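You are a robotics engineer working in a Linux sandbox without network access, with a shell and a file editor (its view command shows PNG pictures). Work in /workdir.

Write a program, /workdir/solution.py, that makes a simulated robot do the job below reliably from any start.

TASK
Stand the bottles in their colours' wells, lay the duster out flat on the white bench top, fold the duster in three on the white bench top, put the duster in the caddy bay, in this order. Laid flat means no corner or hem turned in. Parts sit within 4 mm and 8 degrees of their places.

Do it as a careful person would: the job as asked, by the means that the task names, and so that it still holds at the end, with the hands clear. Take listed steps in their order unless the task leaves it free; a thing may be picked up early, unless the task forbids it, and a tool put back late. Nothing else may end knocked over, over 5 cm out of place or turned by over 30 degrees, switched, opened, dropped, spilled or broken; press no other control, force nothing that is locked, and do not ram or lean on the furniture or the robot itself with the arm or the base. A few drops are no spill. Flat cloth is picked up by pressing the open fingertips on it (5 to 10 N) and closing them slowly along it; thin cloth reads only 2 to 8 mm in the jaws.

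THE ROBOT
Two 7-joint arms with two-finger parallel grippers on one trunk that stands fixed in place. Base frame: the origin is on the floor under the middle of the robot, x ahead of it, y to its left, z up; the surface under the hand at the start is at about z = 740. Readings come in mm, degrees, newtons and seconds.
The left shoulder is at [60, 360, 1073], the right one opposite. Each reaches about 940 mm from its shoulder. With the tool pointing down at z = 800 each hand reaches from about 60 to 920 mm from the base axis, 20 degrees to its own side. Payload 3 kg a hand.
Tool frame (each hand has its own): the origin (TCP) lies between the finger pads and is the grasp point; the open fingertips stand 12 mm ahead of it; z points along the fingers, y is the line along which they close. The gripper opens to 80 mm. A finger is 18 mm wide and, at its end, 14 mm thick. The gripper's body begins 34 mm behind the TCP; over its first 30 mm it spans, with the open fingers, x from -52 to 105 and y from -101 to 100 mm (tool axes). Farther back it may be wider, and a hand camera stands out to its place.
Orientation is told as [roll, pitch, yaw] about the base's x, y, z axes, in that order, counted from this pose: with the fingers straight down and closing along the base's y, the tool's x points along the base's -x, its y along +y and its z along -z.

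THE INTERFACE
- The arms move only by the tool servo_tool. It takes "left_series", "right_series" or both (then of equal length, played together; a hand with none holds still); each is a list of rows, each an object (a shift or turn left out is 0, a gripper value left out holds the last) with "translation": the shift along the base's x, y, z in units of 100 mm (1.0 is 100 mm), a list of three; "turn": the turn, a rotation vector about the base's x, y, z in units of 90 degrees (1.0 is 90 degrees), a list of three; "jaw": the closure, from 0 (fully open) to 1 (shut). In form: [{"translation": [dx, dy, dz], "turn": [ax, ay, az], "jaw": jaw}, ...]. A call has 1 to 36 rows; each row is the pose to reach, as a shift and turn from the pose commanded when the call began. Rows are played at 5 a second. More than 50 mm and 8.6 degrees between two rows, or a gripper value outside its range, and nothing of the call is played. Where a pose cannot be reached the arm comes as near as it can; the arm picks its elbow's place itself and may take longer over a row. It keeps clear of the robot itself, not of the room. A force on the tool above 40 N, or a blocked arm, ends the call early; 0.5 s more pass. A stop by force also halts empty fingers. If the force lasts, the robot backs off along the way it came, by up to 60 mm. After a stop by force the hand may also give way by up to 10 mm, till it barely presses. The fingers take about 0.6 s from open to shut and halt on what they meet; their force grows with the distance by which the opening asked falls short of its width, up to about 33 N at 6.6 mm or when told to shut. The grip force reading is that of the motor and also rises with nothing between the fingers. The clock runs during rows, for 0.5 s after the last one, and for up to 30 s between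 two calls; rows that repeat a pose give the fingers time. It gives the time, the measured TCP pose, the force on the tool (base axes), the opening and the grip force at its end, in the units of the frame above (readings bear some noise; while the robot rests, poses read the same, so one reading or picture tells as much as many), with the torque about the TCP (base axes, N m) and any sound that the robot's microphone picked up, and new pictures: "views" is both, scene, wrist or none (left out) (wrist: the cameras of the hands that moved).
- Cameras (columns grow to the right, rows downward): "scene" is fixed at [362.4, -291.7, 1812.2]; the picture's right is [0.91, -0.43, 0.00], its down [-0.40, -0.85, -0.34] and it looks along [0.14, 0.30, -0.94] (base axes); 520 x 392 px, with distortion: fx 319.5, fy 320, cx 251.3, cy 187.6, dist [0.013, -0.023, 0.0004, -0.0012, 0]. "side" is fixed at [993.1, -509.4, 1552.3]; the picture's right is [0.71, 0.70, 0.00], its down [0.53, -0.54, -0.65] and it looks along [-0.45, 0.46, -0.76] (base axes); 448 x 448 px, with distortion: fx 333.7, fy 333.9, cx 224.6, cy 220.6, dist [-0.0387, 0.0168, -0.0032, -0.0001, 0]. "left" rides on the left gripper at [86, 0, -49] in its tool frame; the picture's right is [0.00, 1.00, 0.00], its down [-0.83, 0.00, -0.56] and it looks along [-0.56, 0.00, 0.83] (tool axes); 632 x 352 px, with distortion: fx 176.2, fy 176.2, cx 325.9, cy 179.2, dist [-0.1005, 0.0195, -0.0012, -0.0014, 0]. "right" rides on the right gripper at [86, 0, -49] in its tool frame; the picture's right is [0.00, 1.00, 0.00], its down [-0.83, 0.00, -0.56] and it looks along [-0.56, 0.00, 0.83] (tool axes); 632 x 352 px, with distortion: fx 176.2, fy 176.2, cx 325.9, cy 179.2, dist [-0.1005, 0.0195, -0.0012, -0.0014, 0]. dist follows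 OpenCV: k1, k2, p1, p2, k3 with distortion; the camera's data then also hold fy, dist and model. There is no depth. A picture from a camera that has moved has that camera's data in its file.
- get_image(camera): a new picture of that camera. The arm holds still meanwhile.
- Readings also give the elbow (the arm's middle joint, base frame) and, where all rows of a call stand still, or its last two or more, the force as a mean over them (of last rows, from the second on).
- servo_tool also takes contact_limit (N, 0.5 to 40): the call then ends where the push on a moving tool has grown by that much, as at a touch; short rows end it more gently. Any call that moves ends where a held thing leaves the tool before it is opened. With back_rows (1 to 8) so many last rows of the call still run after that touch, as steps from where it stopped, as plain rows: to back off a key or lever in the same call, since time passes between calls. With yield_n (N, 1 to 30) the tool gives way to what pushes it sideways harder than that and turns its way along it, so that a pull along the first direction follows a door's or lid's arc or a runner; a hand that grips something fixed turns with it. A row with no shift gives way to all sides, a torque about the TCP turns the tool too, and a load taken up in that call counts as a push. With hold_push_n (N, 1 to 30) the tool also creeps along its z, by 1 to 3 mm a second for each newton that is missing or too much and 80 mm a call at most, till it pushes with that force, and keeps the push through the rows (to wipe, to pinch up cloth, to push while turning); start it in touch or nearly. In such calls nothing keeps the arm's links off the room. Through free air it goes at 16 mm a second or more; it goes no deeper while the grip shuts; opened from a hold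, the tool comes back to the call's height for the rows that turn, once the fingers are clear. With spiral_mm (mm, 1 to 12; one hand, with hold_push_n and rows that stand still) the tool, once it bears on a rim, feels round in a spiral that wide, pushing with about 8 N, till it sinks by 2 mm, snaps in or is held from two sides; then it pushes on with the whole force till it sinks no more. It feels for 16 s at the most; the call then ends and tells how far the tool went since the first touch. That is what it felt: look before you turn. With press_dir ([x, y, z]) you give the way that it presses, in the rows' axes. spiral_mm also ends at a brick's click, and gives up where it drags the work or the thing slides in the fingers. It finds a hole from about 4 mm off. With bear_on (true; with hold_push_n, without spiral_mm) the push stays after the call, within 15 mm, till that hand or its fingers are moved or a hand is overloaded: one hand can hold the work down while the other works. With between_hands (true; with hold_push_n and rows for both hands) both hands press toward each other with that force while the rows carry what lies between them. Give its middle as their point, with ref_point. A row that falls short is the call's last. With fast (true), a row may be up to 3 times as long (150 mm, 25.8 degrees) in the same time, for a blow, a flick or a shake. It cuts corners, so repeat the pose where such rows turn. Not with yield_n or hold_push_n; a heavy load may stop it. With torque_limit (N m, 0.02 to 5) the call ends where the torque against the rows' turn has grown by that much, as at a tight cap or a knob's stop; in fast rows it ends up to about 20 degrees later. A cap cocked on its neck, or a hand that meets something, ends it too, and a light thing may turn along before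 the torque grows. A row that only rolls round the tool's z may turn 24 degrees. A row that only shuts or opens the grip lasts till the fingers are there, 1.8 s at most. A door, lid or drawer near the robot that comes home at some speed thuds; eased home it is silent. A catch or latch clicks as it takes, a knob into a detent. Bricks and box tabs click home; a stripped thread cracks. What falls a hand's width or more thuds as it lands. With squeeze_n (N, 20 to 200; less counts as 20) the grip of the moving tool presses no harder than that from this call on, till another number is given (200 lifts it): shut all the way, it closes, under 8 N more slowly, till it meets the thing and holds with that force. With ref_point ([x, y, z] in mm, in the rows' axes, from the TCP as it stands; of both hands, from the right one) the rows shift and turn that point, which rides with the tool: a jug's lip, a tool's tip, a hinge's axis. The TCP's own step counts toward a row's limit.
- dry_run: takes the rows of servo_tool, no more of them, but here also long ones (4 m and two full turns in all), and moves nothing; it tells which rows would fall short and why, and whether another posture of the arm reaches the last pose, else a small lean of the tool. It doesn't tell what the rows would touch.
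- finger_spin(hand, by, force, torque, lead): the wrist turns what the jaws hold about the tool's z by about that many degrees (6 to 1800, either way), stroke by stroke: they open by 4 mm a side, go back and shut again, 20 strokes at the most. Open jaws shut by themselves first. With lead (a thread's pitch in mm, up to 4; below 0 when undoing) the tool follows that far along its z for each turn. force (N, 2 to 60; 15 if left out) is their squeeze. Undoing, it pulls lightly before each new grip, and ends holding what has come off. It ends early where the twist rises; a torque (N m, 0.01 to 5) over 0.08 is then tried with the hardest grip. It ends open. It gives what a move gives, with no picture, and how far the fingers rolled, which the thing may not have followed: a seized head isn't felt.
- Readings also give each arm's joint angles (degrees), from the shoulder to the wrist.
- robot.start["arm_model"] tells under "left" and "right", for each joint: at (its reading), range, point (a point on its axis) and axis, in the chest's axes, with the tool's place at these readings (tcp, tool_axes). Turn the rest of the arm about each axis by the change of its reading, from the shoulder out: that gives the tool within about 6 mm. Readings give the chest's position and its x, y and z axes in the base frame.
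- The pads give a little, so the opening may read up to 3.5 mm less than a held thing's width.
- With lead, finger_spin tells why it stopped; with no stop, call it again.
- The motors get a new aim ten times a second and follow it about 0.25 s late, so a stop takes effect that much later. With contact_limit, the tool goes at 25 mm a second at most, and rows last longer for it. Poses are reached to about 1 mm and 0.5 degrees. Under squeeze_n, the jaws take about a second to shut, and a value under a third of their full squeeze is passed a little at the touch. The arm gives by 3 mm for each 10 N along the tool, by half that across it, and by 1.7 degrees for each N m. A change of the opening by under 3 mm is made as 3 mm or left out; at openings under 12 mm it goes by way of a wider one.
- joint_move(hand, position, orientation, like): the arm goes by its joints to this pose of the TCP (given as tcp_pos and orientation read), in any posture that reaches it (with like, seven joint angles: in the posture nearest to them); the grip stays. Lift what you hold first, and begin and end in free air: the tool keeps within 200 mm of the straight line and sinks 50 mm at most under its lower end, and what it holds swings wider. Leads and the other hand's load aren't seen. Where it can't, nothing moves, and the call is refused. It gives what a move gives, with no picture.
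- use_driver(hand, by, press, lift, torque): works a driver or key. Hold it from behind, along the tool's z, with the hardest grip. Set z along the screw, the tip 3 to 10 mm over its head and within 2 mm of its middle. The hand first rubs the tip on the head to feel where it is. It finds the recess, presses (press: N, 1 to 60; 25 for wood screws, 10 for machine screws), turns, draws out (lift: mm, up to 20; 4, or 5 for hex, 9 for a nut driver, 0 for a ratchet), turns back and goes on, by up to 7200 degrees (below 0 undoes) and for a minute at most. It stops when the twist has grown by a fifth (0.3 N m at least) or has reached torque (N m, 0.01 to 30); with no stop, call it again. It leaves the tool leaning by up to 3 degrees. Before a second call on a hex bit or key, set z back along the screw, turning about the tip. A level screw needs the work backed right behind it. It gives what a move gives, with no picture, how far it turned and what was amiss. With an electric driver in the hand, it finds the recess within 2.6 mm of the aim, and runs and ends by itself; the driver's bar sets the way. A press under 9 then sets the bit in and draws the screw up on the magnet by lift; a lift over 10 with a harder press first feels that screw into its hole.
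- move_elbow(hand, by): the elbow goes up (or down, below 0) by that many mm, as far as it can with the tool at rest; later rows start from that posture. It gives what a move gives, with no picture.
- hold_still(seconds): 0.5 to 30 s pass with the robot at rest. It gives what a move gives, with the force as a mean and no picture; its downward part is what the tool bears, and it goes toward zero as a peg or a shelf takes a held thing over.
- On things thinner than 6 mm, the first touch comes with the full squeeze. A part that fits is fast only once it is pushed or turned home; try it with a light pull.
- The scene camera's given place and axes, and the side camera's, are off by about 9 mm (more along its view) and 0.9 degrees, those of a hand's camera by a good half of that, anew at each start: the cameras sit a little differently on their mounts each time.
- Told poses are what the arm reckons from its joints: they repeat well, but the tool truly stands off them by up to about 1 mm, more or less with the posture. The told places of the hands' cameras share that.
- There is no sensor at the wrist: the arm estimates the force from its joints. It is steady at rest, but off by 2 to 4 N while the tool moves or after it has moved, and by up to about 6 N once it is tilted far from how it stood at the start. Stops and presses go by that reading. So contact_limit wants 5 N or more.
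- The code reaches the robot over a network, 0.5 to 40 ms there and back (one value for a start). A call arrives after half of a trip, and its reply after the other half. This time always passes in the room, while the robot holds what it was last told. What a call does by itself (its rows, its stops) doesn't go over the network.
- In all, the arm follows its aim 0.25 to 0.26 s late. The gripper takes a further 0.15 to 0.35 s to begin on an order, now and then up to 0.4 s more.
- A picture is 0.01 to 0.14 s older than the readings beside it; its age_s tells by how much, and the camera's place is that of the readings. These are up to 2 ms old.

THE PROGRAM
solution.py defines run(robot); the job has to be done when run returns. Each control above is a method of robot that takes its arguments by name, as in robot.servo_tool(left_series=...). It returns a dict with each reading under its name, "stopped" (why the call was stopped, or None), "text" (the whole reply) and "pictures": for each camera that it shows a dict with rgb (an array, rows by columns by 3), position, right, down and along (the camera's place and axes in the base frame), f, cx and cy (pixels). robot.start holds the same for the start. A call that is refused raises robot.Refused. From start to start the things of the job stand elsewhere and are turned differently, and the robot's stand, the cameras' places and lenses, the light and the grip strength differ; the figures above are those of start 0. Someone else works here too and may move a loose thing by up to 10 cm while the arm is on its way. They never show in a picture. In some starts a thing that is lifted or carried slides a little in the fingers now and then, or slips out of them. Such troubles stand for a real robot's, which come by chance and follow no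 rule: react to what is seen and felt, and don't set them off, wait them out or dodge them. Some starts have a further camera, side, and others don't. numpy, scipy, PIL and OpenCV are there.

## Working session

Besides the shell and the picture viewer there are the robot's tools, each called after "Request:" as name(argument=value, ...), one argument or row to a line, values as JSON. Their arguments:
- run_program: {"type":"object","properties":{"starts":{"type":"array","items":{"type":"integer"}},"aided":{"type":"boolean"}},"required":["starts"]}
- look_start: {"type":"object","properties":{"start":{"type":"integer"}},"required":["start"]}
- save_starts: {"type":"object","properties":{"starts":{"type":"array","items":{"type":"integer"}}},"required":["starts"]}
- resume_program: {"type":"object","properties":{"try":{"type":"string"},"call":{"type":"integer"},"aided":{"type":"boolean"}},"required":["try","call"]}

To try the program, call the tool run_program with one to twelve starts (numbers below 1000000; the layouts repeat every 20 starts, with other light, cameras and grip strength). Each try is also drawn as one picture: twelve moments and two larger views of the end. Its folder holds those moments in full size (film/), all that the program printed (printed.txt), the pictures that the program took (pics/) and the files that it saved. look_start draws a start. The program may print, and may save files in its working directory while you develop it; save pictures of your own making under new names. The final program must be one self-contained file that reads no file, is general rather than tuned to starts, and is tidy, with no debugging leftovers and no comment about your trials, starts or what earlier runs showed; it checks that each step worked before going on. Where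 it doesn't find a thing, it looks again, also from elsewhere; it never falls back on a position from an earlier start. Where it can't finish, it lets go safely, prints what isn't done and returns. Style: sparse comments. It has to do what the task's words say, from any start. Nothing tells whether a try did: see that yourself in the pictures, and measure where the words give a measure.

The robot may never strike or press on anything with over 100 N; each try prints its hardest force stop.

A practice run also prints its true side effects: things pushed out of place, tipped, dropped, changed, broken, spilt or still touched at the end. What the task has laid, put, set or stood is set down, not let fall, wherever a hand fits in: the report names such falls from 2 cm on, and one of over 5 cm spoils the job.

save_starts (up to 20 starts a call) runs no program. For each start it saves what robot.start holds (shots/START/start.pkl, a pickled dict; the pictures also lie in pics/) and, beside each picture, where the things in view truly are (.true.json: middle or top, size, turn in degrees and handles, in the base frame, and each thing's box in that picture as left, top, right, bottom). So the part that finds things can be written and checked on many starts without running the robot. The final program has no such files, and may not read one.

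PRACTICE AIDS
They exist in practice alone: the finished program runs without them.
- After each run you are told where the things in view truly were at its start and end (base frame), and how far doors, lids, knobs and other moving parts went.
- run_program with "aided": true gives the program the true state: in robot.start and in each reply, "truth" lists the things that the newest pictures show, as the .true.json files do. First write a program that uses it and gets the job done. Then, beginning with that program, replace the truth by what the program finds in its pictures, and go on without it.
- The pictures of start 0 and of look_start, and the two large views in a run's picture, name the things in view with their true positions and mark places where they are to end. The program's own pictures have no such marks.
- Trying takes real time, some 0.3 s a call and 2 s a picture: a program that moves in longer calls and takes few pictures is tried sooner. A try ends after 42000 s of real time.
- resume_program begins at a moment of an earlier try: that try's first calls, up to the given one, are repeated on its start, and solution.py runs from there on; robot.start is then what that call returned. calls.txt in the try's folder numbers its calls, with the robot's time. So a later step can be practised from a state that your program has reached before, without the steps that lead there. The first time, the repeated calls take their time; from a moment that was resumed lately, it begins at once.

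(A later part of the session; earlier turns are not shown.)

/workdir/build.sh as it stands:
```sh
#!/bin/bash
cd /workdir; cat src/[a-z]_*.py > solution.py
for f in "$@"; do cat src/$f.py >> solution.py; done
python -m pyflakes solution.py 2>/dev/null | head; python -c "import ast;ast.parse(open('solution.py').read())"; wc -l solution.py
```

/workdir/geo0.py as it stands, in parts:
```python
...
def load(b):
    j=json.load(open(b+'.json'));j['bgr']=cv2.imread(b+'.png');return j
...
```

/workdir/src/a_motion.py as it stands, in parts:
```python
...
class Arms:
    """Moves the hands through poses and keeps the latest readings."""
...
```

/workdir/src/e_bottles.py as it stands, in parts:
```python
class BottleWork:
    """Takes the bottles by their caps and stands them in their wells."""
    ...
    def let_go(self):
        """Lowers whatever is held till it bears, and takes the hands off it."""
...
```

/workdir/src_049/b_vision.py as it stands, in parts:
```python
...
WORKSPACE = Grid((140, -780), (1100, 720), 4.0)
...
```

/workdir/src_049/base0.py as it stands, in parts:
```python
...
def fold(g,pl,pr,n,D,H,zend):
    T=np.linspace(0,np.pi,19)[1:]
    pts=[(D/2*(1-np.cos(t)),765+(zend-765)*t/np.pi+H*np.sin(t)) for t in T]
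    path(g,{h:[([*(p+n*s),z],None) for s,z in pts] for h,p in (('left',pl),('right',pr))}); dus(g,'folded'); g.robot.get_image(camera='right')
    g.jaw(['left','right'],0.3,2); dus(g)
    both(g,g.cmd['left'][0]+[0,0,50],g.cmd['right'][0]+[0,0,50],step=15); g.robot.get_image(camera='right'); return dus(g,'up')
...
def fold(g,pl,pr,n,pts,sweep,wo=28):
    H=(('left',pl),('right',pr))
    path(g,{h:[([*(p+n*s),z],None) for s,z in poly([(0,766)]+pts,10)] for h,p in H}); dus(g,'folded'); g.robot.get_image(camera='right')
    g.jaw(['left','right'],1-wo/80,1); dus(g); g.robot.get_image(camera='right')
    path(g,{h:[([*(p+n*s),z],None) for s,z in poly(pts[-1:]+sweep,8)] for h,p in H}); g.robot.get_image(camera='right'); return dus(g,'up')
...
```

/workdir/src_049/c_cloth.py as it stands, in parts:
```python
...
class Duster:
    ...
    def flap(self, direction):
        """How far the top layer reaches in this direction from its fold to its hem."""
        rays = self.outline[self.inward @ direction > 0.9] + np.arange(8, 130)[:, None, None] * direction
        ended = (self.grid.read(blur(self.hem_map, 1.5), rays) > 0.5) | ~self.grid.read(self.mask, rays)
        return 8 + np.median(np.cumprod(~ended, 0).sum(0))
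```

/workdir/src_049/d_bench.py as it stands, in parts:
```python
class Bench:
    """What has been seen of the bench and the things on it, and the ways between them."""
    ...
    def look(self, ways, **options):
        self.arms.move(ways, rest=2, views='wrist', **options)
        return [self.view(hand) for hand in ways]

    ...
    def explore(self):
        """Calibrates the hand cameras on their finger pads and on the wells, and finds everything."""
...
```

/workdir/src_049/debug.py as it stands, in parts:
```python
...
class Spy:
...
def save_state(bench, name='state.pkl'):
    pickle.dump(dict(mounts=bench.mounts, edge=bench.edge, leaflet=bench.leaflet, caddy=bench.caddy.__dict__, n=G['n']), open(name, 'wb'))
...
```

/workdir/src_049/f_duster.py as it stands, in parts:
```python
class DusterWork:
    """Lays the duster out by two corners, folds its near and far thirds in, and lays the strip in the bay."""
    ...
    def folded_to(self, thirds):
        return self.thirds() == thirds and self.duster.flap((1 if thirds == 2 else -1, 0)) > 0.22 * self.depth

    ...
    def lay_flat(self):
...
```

View /tmp/o.png

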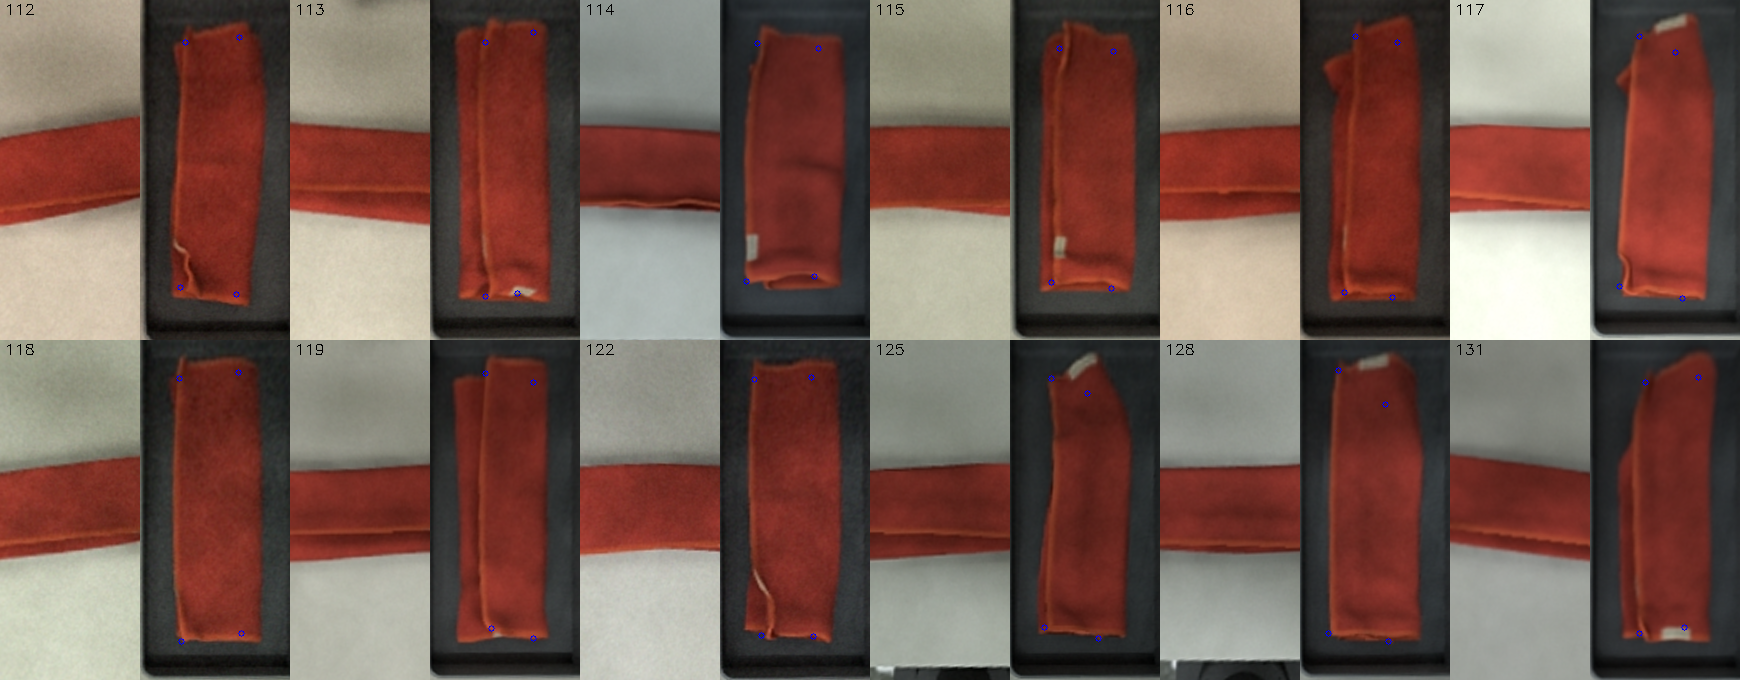

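```bash
cd /workdir; cat > src/run_fold.py <<'E'
def run(robot):
    import json, io
    t0 = time.time(); P = json.load(open('/workdir/dev/par.json'))
    arms = Arms(Spy(robot)); bench = Bench(arms); res = []
    rng = np.random.default_rng(int(robot.start['pictures']['left']['rgb'].sum()))
    names = [n for _ in range(P['rounds']) for n in rng.permutation(list(P['folds']))]
    with contextlib.redirect_stdout(open('story.txt', 'w')):
        try:
            bench.explore(); save_state(bench)
            BottleWork(arms, bench).run()
            save_state(bench); work = DusterWork(arms, bench)
            work.near = WORKSPACE.xy[bench.cloth].mean(0)
            for name in names:
                n = G['n']; work.lay_flat(); work.FOLD = P['folds'][name]; n = G['n'] - n
                before = G['spy'].T['duster'][1]
                try: work.fold(0, 0)
                except Retry: work.let_go(); continue
                d = work.look()
                res.append(dict(name=name, call=G['n'], cost=n, depth=work.depth, flap=d.flap((1, 0)), ok=work.folded_to(2), width=d.width, before=before, after=G['spy'].T['duster'][1]))
                pickle.dump(res, open('res.pkl', 'wb')); print()
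        except (Failed, Retry) as e: res.append(dict(name=f'FAILED {e}', flap=0, cost=0))
    print(*(f'{r["name"]}{r["flap"]:.0f}({r["cost"]})' for r in res), 'real', round(time.time() - t0))
E
cat > dev/par.json <<'E'
{"rounds":3,"folds":{
"A":[[22,46,0,0,10],[60,59,0.5,20,14],[103,48,1,42,4],[143,52,1,42,4],[143,78,1,0,4]],
"B":[[22,46,0,0,10],[62,57,0.5,20,14],[112,40,1,42,4],[152,46,1,42,4],[152,74,1,0,4]],
"C":[[22,46,0,0,10],[62,57,0.5,24,14],[119,33,1,52,4],[159,40,1,48,4],[159,72,1,0,4]]}}
E
./build.sh debug run_fold
```

```text
1742 solution.py
```

Request:
run_program(
  starts=[113,114,115,131,108,109,110,106,118,102,100,119],
  aided=true,
)

```text
start 113: the program ran to its end; ended at 2186 s after 855 calls; force stops 2, the hardest at 67 N; side effects: none; picture: runs/051_start113/film.png
truly, at the start (base frame, mm): glass cleaner bottle middle [394.0, 397.0, 818.0], turned 15.0 degrees; bath cleaner bottle middle [486.0, 406.0, 818.0], turned 85.0 degrees; wood polish bottle middle [738.0, 207.0, 818.0], turned -18.0 degrees; air freshener bottle middle [596.0, 270.0, 818.0], turned -74.0 degrees; duster middle [362.0, 47.0, 755.0], its own corners [[392.0, 46.0, 743.0], [452.0, -39.0, 744.0], [336.0, -47.0, 742.0], [262.0, 98.0, 751.0]], 44% lying open; white bench top top [595.0, -100.0, 740.0], turned -90.0 degrees; caddy bay top [425.0, -363.0, 744.0], turned -90.0 degrees; caddy leaflet middle [738.0, -208.0, 873.0], turned -82.0 degrees; caddy middle [425.0, -400.0, 767.0], turned -90.0 degrees
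truly, at the end (base frame, mm): glass cleaner bottle middle [541.0, -473.0, 822.0], turned 12.0 degrees; bath cleaner bottle middle [463.0, -473.0, 822.0], turned 85.0 degrees; wood polish bottle middle [387.0, -473.0, 822.0], turned -18.0 degrees; air freshener bottle middle [309.0, -474.0, 822.0], turned -75.0 degrees; duster middle [440.0, 11.0, 745.0], its own corners [[528.0, 140.0, 745.0], [441.0, 137.0, 769.0], [447.0, -118.0, 761.0], [530.0, -124.0, 744.0]], 63% lying open; white bench top top [595.0, -100.0, 740.0], turned -90.0 degrees; caddy bay top [425.0, -363.0, 744.0], turned -90.0 degrees; caddy leaflet middle [738.0, -208.0, 873.0], turned -82.0 degrees
B26(76) A68(65) C73(36) B71(210) A37(34) A71(39) B73(51) real 4108

start 114: the program ran to its end; ended at 1664 s after 672 calls; force stops 2, the hardest at 68 N; side effects: none; picture: runs/051_start114/film.png
truly, at the start (base frame, mm): glass cleaner bottle middle [567.0, 467.0, 818.0], turned 15.0 degrees; bath cleaner bottle middle [678.0, 294.0, 818.0], turned 91.0 degrees; wood polish bottle middle [825.0, 348.0, 818.0], turned 26.0 degrees; air freshener bottle middle [443.0, 402.0, 818.0], turned 13.0 degrees; duster middle [450.0, 167.0, 757.0], its own corners [[473.0, 179.0, 743.0], [548.0, 95.0, 742.0], [421.0, 68.0, 745.0], [361.0, 220.0, 748.0]], 41% lying open; white bench top top [695.0, 0.0, 740.0], turned -90.0 degrees; caddy bay top [525.0, -263.0, 744.0], turned -90.0 degrees; caddy middle [525.0, -300.0, 767.0], turned -90.0 degrees; caddy leaflet middle [899.0, 48.0, 873.0], turned -104.0 degrees
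truly, at the end (base frame, mm): glass cleaner bottle middle [640.0, -373.0, 822.0], turned 13.0 degrees; bath cleaner bottle middle [563.0, -374.0, 822.0], turned 90.0 degrees; wood polish bottle middle [486.0, -372.0, 822.0], turned 25.0 degrees; air freshener bottle middle [409.0, -374.0, 822.0], turned 16.0 degrees; duster middle [519.0, 89.0, 745.0], its own corners [[613.0, -40.0, 742.0], [611.0, 207.0, 751.0], [513.0, 218.0, 763.0], [552.0, -16.0, 759.0]], 64% lying open; white bench top top [695.0, 0.0, 740.0], turned -90.0 degrees; caddy bay top [525.0, -263.0, 744.0], turned -90.0 degrees; caddy leaflet middle [899.0, 48.0, 873.0], turned -104.0 degrees
A67(60) B79(48) B46(92) B79(19) C87(32) A87(61) real 3068

start 115: the program ran to its end; ended at 1417 s after 569 calls; force stops 2, the hardest at 57 N; side effects: none; picture: runs/051_start115/film.png
truly, at the start (base frame, mm): glass cleaner bottle middle [630.0, 417.0, 818.0], turned -8.0 degrees; bath cleaner bottle middle [709.0, 202.0, 818.0], turned 172.0 degrees; wood polish bottle middle [492.0, 295.0, 818.0], turned -65.0 degrees; air freshener bottle middle [401.0, 354.0, 818.0], turned -165.0 degrees; duster middle [420.0, 162.0, 755.0], its own corners [[451.0, 169.0, 742.0], [526.0, 97.0, 742.0], [404.0, 49.0, 743.0], [309.0, 189.0, 748.0]], 46% lying open; white bench top top [645.0, -50.0, 740.0], turned -90.0 degrees; caddy bay top [475.0, -313.0, 744.0], turned -90.0 degrees; caddy middle [475.0, -350.0, 767.0], turned -90.0 degrees; caddy leaflet middle [837.0, -136.0, 873.0], turned -100.0 degrees
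truly, at the end (base frame, mm): glass cleaner bottle middle [592.0, -424.0, 822.0], turned -9.0 degrees; bath cleaner bottle middle [514.0, -424.0, 822.0], turned 171.0 degrees; wood polish bottle middle [437.0, -423.0, 822.0], turned -63.0 degrees; air freshener bottle middle [359.0, -424.0, 822.0], turned -170.0 degrees; duster middle [533.0, 48.0, 746.0], its own corners [[557.0, 174.0, 755.0], [619.0, 181.0, 742.0], [621.0, -86.0, 747.0], [521.0, -58.0, 770.0]], 62% lying open; white bench top top [645.0, -50.0, 740.0], turned -90.0 degrees; caddy bay top [475.0, -313.0, 744.0], turned -90.0 degrees; caddy leaflet middle [837.0, -136.0, 873.0], turned -100.0 degrees; caddy middle [475.0, -350.0, 767.0], turned -90.0 degrees
B69(23) C71(49) B70(32) A73(54) B72(33) A73(35) real 2616

start 131: the program ran to its end; ended at 2249 s after 866 calls; force stops 1, the hardest at 56 N; side effects: none; picture: runs/051_start131/film.png
truly, at the start (base frame, mm): glass cleaner bottle middle [327.0, 363.0, 818.0], turned -76.0 degrees; bath cleaner bottle middle [502.0, 230.0, 818.0], turned 71.0 degrees; wood polish bottle middle [530.0, 332.0, 818.0], turned -161.0 degrees; air freshener bottle middle [447.0, 352.0, 818.0], turned -42.0 degrees; duster middle [334.0, 175.0, 754.0], its own corners [[361.0, 176.0, 742.0], [434.0, 99.0, 742.0], [267.0, 57.0, 742.0], [236.0, 226.0, 749.0]], 48% lying open; white bench top top [595.0, 0.0, 740.0], turned -90.0 degrees; caddy bay top [425.0, -263.0, 744.0], turned -90.0 degrees; caddy leaflet middle [757.0, -30.0, 873.0], turned -102.0 degrees; caddy middle [425.0, -300.0, 767.0], turned -90.0 degrees
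truly, at the end (base frame, mm): glass cleaner bottle middle [541.0, -373.0, 822.0], turned -75.0 degrees; bath cleaner bottle middle [464.0, -374.0, 822.0], turned 72.0 degrees; wood polish bottle middle [387.0, -373.0, 822.0], turned -160.0 degrees; air freshener bottle middle [310.0, -374.0, 822.0], turned -45.0 degrees; duster middle [470.0, 84.0, 745.0], its own corners [[553.0, -49.0, 742.0], [576.0, 197.0, 749.0], [481.0, 204.0, 762.0], [486.0, -25.0, 757.0]], 64% lying open; white bench top top [595.0, 0.0, 740.0], turned -90.0 degrees; caddy bay top [425.0, -263.0, 744.0], turned -90.0 degrees; caddy leaflet middle [772.0, -37.0, 873.0], turned -100.0 degrees
B80(83) A75(49) A8(86) B76(85) B78(23) C83(100) real 4263

start 108: the program ran to its end; ended at 2505 s after 959 calls; force stops 0; side effects: none; picture: runs/051_start108/film.png
truly, at the start (base frame, mm): glass cleaner bottle middle [546.0, 293.0, 818.0], turned -12.0 degrees; bath cleaner bottle middle [801.0, 349.0, 818.0], turned -156.0 degrees; wood polish bottle middle [567.0, 383.0, 818.0], turned 20.0 degrees; air freshener bottle middle [678.0, 252.0, 818.0], turned 51.0 degrees; duster middle [573.0, 108.0, 755.0], its own corners [[589.0, 142.0, 742.0], [671.0, 48.0, 742.0], [567.0, -18.0, 742.0], [459.0, 121.0, 748.0]], 44% lying open; white bench top top [795.0, -100.0, 740.0], turned -90.0 degrees; caddy bay top [625.0, -363.0, 744.0], turned -90.0 degrees; caddy middle [625.0, -400.0, 767.0], turned -90.0 degrees
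truly, at the end (base frame, mm): glass cleaner bottle middle [740.0, -473.0, 822.0], turned -13.0 degrees; bath cleaner bottle middle [663.0, -474.0, 822.0], turned -156.0 degrees; wood polish bottle middle [586.0, -474.0, 822.0], turned 20.0 degrees; air freshener bottle middle [509.0, -475.0, 822.0], turned 51.0 degrees; duster middle [632.0, -9.0, 745.0], its own corners [[639.0, 119.0, 760.0], [723.0, 127.0, 749.0], [721.0, -140.0, 749.0], [635.0, -138.0, 762.0]], 65% lying open; white bench top top [795.0, -100.0, 740.0], turned -90.0 degrees; caddy bay top [625.0, -363.0, 744.0], turned -90.0 degrees; caddy leaflet middle [1016.0, -63.0, 873.0], turned -94.0 degrees
B82(131) A74(131) B70(98) A68(35) A78(202) B73(49) real 4680

start 109: the program ran to its end; ended at 1724 s after 664 calls; force stops 1, the hardest at 64 N; side effects: none; picture: runs/051_start109/film.png
truly, at the start (base frame, mm): glass cleaner bottle middle [586.0, -53.0, 818.0], turned -8.0 degrees; bath cleaner bottle middle [655.0, 85.0, 818.0], turned -100.0 degrees; wood polish bottle middle [423.0, 304.0, 818.0], turned 22.0 degrees; air freshener bottle middle [597.0, 226.0, 818.0], turned -107.0 degrees; duster middle [386.0, 21.0, 756.0], its own corners [[416.0, 23.0, 745.0], [482.0, -56.0, 742.0], [348.0, -88.0, 742.0], [286.0, 74.0, 748.0]], 45% lying open; white bench top top [645.0, -150.0, 740.0], turned -90.0 degrees; caddy bay top [475.0, -413.0, 744.0], turned -90.0 degrees; caddy middle [475.0, -450.0, 767.0], turned -90.0 degrees; caddy leaflet middle [846.0, -229.0, 873.0], turned -90.0 degrees
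truly, at the end (base frame, mm): glass cleaner bottle middle [589.0, -524.0, 822.0], turned -8.0 degrees; bath cleaner bottle middle [512.0, -524.0, 822.0], turned -99.0 degrees; wood polish bottle middle [436.0, -523.0, 822.0], turned 23.0 degrees; air freshener bottle middle [359.0, -524.0, 822.0], turned -107.0 degrees; duster middle [516.0, -6.0, 745.0], its own corners [[606.0, 130.0, 745.0], [526.0, 106.0, 767.0], [509.0, -143.0, 755.0], [610.0, -135.0, 748.0]], 66% lying open; white bench top top [645.0, -150.0, 740.0], turned -90.0 degrees; caddy bay top [475.0, -413.0, 744.0], turned -90.0 degrees; caddy leaflet middle [846.0, -229.0, 873.0], turned -90.0 degrees
A70(69) B77(50) C70(68) C75(34) A74(32) B73(50) B63(110) A63(36) real 3244

start 110: the program ran to its end; ended at 1738 s after 684 calls; force stops 2, the hardest at 65 N; side effects: none; picture: runs/051_start110/film.png
truly, at the start (base frame, mm): glass cleaner bottle middle [549.0, 233.0, 818.0], turned -3.0 degrees; bath cleaner bottle middle [698.0, -36.0, 818.0], turned 138.0 degrees; wood polish bottle middle [590.0, 145.0, 818.0], turned -68.0 degrees; air freshener bottle middle [676.0, 134.0, 818.0], turned -109.0 degrees; duster middle [468.0, 105.0, 755.0], its own corners [[498.0, 113.0, 742.0], [571.0, 31.0, 742.0], [429.0, -8.0, 742.0], [361.0, 152.0, 747.0]], 46% lying open; white bench top top [695.0, -150.0, 740.0], turned -90.0 degrees; caddy bay top [525.0, -413.0, 744.0], turned -90.0 degrees; caddy middle [525.0, -450.0, 767.0], turned -90.0 degrees
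truly, at the end (base frame, mm): glass cleaner bottle middle [642.0, -524.0, 822.0], turned -8.0 degrees; bath cleaner bottle middle [565.0, -524.0, 822.0], turned 135.0 degrees; wood polish bottle middle [488.0, -524.0, 822.0], turned -63.0 degrees; air freshener bottle middle [409.0, -525.0, 822.0], turned 9.0 degrees; duster middle [547.0, -10.0, 746.0], its own corners [[558.0, 114.0, 767.0], [640.0, 121.0, 743.0], [632.0, -146.0, 746.0], [546.0, -123.0, 769.0]], 63% lying open; white bench top top [695.0, -150.0, 740.0], turned -90.0 degrees; caddy bay top [525.0, -413.0, 744.0], turned -90.0 degrees; caddy middle [525.0, -450.0, 767.0], turned -90.0 degrees; caddy leaflet middle [924.0, -96.0, 873.0], turned -95.0 degrees
B74(51) A75(49) A68(50) C74(33) B67(48) B70(32) A63(48) real 3097

start 106: the program ran to its end; ended at 1771 s after 677 calls; force stops 1, the hardest at 63 N; side effects: none; picture: runs/051_start106/film.png
truly, at the start (base frame, mm): glass cleaner bottle middle [374.0, 302.0, 818.0], turned -76.0 degrees; bath cleaner bottle middle [570.0, 158.0, 818.0], turned -136.0 degrees; wood polish bottle middle [755.0, 327.0, 818.0], turned -61.0 degrees; air freshener bottle middle [491.0, 305.0, 818.0], turned -178.0 degrees; duster middle [395.0, 160.0, 757.0], its own corners [[417.0, 168.0, 742.0], [485.0, 80.0, 742.0], [358.0, 66.0, 743.0], [295.0, 215.0, 748.0]], 43% lying open; white bench top top [645.0, -50.0, 740.0], turned -90.0 degrees; caddy bay top [475.0, -313.0, 744.0], turned -90.0 degrees; caddy middle [475.0, -350.0, 767.0], turned -90.0 degrees; caddy leaflet middle [871.0, 15.0, 873.0], turned -84.0 degrees
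truly, at the end (base frame, mm): glass cleaner bottle middle [591.0, -424.0, 822.0], turned -79.0 degrees; bath cleaner bottle middle [512.0, -423.0, 822.0], turned -135.0 degrees; wood polish bottle middle [436.0, -423.0, 822.0], turned -63.0 degrees; air freshener bottle middle [359.0, -424.0, 822.0], turned -177.0 degrees; duster middle [518.0, 38.0, 745.0], its own corners [[604.0, -102.0, 747.0], [521.0, -80.0, 769.0], [519.0, 171.0, 759.0], [615.0, 165.0, 742.0]], 66% lying open; white bench top top [645.0, -50.0, 740.0], turned -90.0 degrees; caddy bay top [475.0, -313.0, 744.0], turned -90.0 degrees; caddy leaflet middle [871.0, 15.0, 873.0], turned -84.0 degrees
B67(124) C10(46) A71(35) A70(52) B70(34) C68(51) A63(35) B68(66) real 3273

start 118: the program ran to its end; ended at 1445 s after 563 calls; force stops 1, the hardest at 52 N; side effects: none; picture: runs/051_start118/film.png
truly, at the start (base frame, mm): glass cleaner bottle middle [457.0, 200.0, 818.0], turned -142.0 degrees; bath cleaner bottle middle [670.0, 401.0, 818.0], turned -149.0 degrees; wood polish bottle middle [527.0, 292.0, 818.0], turned 136.0 degrees; air freshener bottle middle [653.0, 237.0, 818.0], turned 63.0 degrees; duster middle [353.0, 86.0, 753.0], its own corners [[397.0, 83.0, 743.0], [440.0, -5.0, 742.0], [279.0, -34.0, 742.0], [263.0, 164.0, 742.0]], 52% lying open; white bench top top [595.0, -100.0, 740.0], turned -90.0 degrees; caddy bay top [425.0, -363.0, 744.0], turned -90.0 degrees; caddy leaflet middle [747.0, -106.0, 873.0], turned -104.0 degrees; caddy middle [425.0, -400.0, 767.0], turned -90.0 degrees
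truly, at the end (base frame, mm): glass cleaner bottle middle [541.0, -473.0, 822.0], turned -141.0 degrees; bath cleaner bottle middle [463.0, -474.0, 822.0], turned -153.0 degrees; wood polish bottle middle [387.0, -473.0, 822.0], turned 135.0 degrees; air freshener bottle middle [309.0, -474.0, 822.0], turned 63.0 degrees; duster middle [457.0, 5.0, 745.0], its own corners [[470.0, 116.0, 759.0], [450.0, -117.0, 762.0], [560.0, -115.0, 742.0], [557.0, 132.0, 745.0]], 66% lying open; white bench top top [595.0, -100.0, 740.0], turned -90.0 degrees; caddy bay top [425.0, -363.0, 744.0], turned -90.0 degrees; caddy leaflet middle [752.0, -109.0, 873.0], turned -103.0 degrees
B15(51) A16(23) B78(23) A75(33) real 2565

start 102: the program ran to its end; ended at 2251 s after 869 calls; force stops 0; side effects: none; picture: runs/051_start102/film.png
truly, at the start (base frame, mm): glass cleaner bottle middle [462.0, 288.0, 818.0], turned -7.0 degrees; bath cleaner bottle middle [542.0, 171.0, 818.0], turned -104.0 degrees; wood polish bottle middle [417.0, 384.0, 818.0], turned 104.0 degrees; air freshener bottle middle [557.0, 301.0, 818.0], turned -166.0 degrees; duster middle [400.0, 155.0, 755.0], its own corners [[434.0, 161.0, 742.0], [492.0, 69.0, 742.0], [352.0, 41.0, 750.0], [299.0, 214.0, 749.0]], 48% lying open; white bench top top [595.0, -50.0, 740.0], turned -90.0 degrees; caddy bay top [425.0, -313.0, 744.0], turned -90.0 degrees; caddy leaflet middle [729.0, 11.0, 873.0], turned -87.0 degrees; caddy middle [425.0, -350.0, 767.0], turned -90.0 degrees
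truly, at the end (base frame, mm): glass cleaner bottle middle [541.0, -423.0, 822.0], turned -9.0 degrees; bath cleaner bottle middle [463.0, -423.0, 822.0], turned -101.0 degrees; wood polish bottle middle [386.0, -424.0, 822.0], turned 100.0 degrees; air freshener bottle middle [308.0, -424.0, 822.0], turned -168.0 degrees; duster middle [423.0, 60.0, 746.0], its own corners [[502.0, 198.0, 749.0], [533.0, -47.0, 750.0], [406.0, -74.0, 752.0], [393.0, 166.0, 757.0]], 62% lying open; white bench top top [595.0, -50.0, 740.0], turned -90.0 degrees; caddy bay top [425.0, -313.0, 744.0], turned -90.0 degrees; caddy leaflet middle [729.0, 11.0, 873.0], turned -87.0 degrees
B72(53) A74(22) A75(103) C79(36) C78(24) A77(68) B31(268) real 4259

start 100: the program ran to its end; ended at 1591 s after 606 calls; force stops 2, the hardest at 69 N; side effects: none; picture: runs/051_start100/film.png
truly, at the start (base frame, mm): glass cleaner bottle middle [425.0, 234.0, 818.0], turned 104.0 degrees; bath cleaner bottle middle [735.0, 175.0, 818.0], turned -13.0 degrees; wood polish bottle middle [765.0, 369.0, 818.0], turned 138.0 degrees; air freshener bottle middle [607.0, 210.0, 818.0], turned 55.0 degrees; duster middle [498.0, 61.0, 756.0], its own corners [[530.0, 73.0, 742.0], [598.0, -12.0, 742.0], [473.0, -46.0, 751.0], [394.0, 107.0, 746.0]], 44% lying open; white bench top top [745.0, -100.0, 740.0], turned -90.0 degrees; caddy bay top [575.0, -363.0, 744.0], turned -90.0 degrees; address label middle [535.0, 875.0, 815.0], turned -90.0 degrees; label feeder middle [561.0, 875.0, 777.0], turned -90.0 degrees; caddy middle [575.0, -400.0, 767.0], turned -90.0 degrees; red tape gun middle [579.0, 1014.0, 769.0], turned 2.0 degrees
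truly, at the end (base frame, mm): glass cleaner bottle middle [691.0, -474.0, 822.0], turned 101.0 degrees; bath cleaner bottle middle [614.0, -474.0, 822.0], turned -9.0 degrees; wood polish bottle middle [536.0, -474.0, 822.0], turned 135.0 degrees; air freshener bottle middle [460.0, -473.0, 822.0], turned 56.0 degrees; duster middle [585.0, -9.0, 745.0], its own corners [[600.0, 116.0, 758.0], [679.0, 126.0, 742.0], [676.0, -142.0, 747.0], [570.0, -137.0, 768.0]], 66% lying open; white bench top top [745.0, -100.0, 740.0], turned -90.0 degrees; caddy bay top [575.0, -363.0, 744.0], turned -90.0 degrees; caddy leaflet middle [902.0, 17.0, 873.0], turned -85.0 degrees
C68(66) A69(33) B74(31) A73(34) B72(75) B74(52) A70(32) real 2963

start 119: the program ran to its end; ended at 2140 s after 833 calls; force stops 0; side effects: none; picture: runs/051_start119/film.png
truly, at the start (base frame, mm): glass cleaner bottle middle [584.0, 275.0, 818.0], turned -162.0 degrees; bath cleaner bottle middle [512.0, 158.0, 818.0], turned -90.0 degrees; wood polish bottle middle [609.0, 151.0, 818.0], turned -92.0 degrees; air freshener bottle middle [386.0, 244.0, 818.0], turned -123.0 degrees; duster middle [388.0, 73.0, 756.0], its own corners [[420.0, 82.0, 742.0], [492.0, 2.0, 742.0], [363.0, -29.0, 750.0], [285.0, 121.0, 745.0]], 45% lying open; white bench top top [645.0, -100.0, 740.0], turned -90.0 degrees; caddy bay top [475.0, -363.0, 744.0], turned -90.0 degrees; caddy leaflet middle [794.0, -153.0, 873.0], turned -78.0 degrees; caddy middle [475.0, -400.0, 767.0], turned -90.0 degrees
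truly, at the end (base frame, mm): glass cleaner bottle middle [591.0, -474.0, 822.0], turned -162.0 degrees; bath cleaner bottle middle [513.0, -473.0, 822.0], turned -91.0 degrees; wood polish bottle middle [436.0, -473.0, 822.0], turned -92.0 degrees; air freshener bottle middle [360.0, -473.0, 822.0], turned -120.0 degrees; duster middle [484.0, 45.0, 745.0], its own corners [[480.0, 184.0, 757.0], [582.0, 173.0, 742.0], [572.0, -92.0, 742.0], [488.0, -67.0, 769.0]], 66% lying open; white bench top top [645.0, -100.0, 740.0], turned -90.0 degrees; caddy bay top [475.0, -363.0, 744.0], turned -90.0 degrees; caddy leaflet middle [794.0, -153.0, 873.0], turned -78.0 degrees
C67(50) A60(155) B69(70) C67(63) B79(93) A54(67) C67(48) B76(49) A68(36) real 4137
```

```bash
cd /workdir; grep -h 'passed its limit' runs/051_*/log.txt runs/050_*/log.txt | sed 's/  */ /g' | cut -c1-75; for r in 051_start131 051_start118; do grep -n 'TRUE caddy leaflet' runs/$r/log.txt | sed 's/  */ /g'; done;  python - <<'E'
import pickle
for r in ('051_start131','051_start118'):
    S=pickle.load(open(f'/workdir/runs/{r}/state.pkl','rb'));print(S['edge'],S['leaflet'].round().tolist())
E
```

```text
 #320 t=826.2 l17 [569. 132.9 793.9][-91. 0. -49.] F[ 0. -0. 3.] w=3.5 q3=2
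 #497 t=1297.3 l17 [586.9 118.7 793.2][-93. 0. -50.] F[1. 2. 2.] w=3.2 q3=9
 #381 t=980.2 l17 [522.6 156.8 792.2][-88. -0. -49.] F[-2. 0. 3.] w=3.0 q3=
 #491 t=1277.7 l17 [515.8 108.1 794.1][-94. -0. -50.] F[-0. 1. 2.] w=2.7 q3
 #357 t=850.2 l17 [531.3 110.7 793.2][-90. -0. -50.] F[ 0. -1. 2.] w=3.3 q3
 #681 t=1733.4 l17 [538. 108.2 793.1][-90. -0. -50.] F[-0. 1. 1.] w=3.3 q3=
 #662 t=1700.7 l17 [426. 109.3 791.8][-86. -0. -50.] F[1. 1. 2.] w=2.4 q3=4
 #739 t=1884.7 l17 [416.3 119.6 792.2][-91. -0. -50.] F[2. 0. 3.] w=3.1 q3=
 #222 t=510.1 l17 [527.9 210.2 791.8][-94. 0. -50.] F[0. 1. 5.] w=3.4 q3=16
 #338 t=802.3 l17 [524.7 220.5 793.2][-90. -0. -50.] F[2. 2. 2.] w=2.3 q3=1
 #365 t=891.5 l17 [519. 163.7 793.3][-92. -0. -50.] F[ 1. -1. -1.] w=3.1 q3
 #566 t=1411.8 l17 [514.9 168.4 793.1][-87. 0. -49.] F[-1. -0. -0.] w=3.1 q
 #206 t=503.9 l17 [437.4 113.3 792.6][-90. 0. -50.] F[-1. 0. 4.] w=3.3 q3=2
 #298 t=738.1 l17 [484.4 200.4 794.2][-96. 0. -50.] F[1. 0. 1.] w=3.4 q3=-1
 #29 t=72.2 r30 [ 408.3 -373.8 875.8][ 0. -0. 0.] F[-0. -2. -3.] w=28.3 q3=
10: TRUE caddy leaflet [757.0, -30.0, 873.0] 0 
771: TRUE caddy leaflet [772.0, -37.0, 873.0] 0 
10: TRUE caddy leaflet [747.0, -106.0, 873.0] 0 
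353: TRUE caddy leaflet [752.0, -109.0, 873.0] 0 
220.0 [[623.0, -211.0], [812.0, -251.0], [899.0, 159.0], [710.0, 200.0]]
220.0 [[606.0, -279.0], [794.0, -326.0], [895.0, 81.0], [708.0, 128.0]]
```

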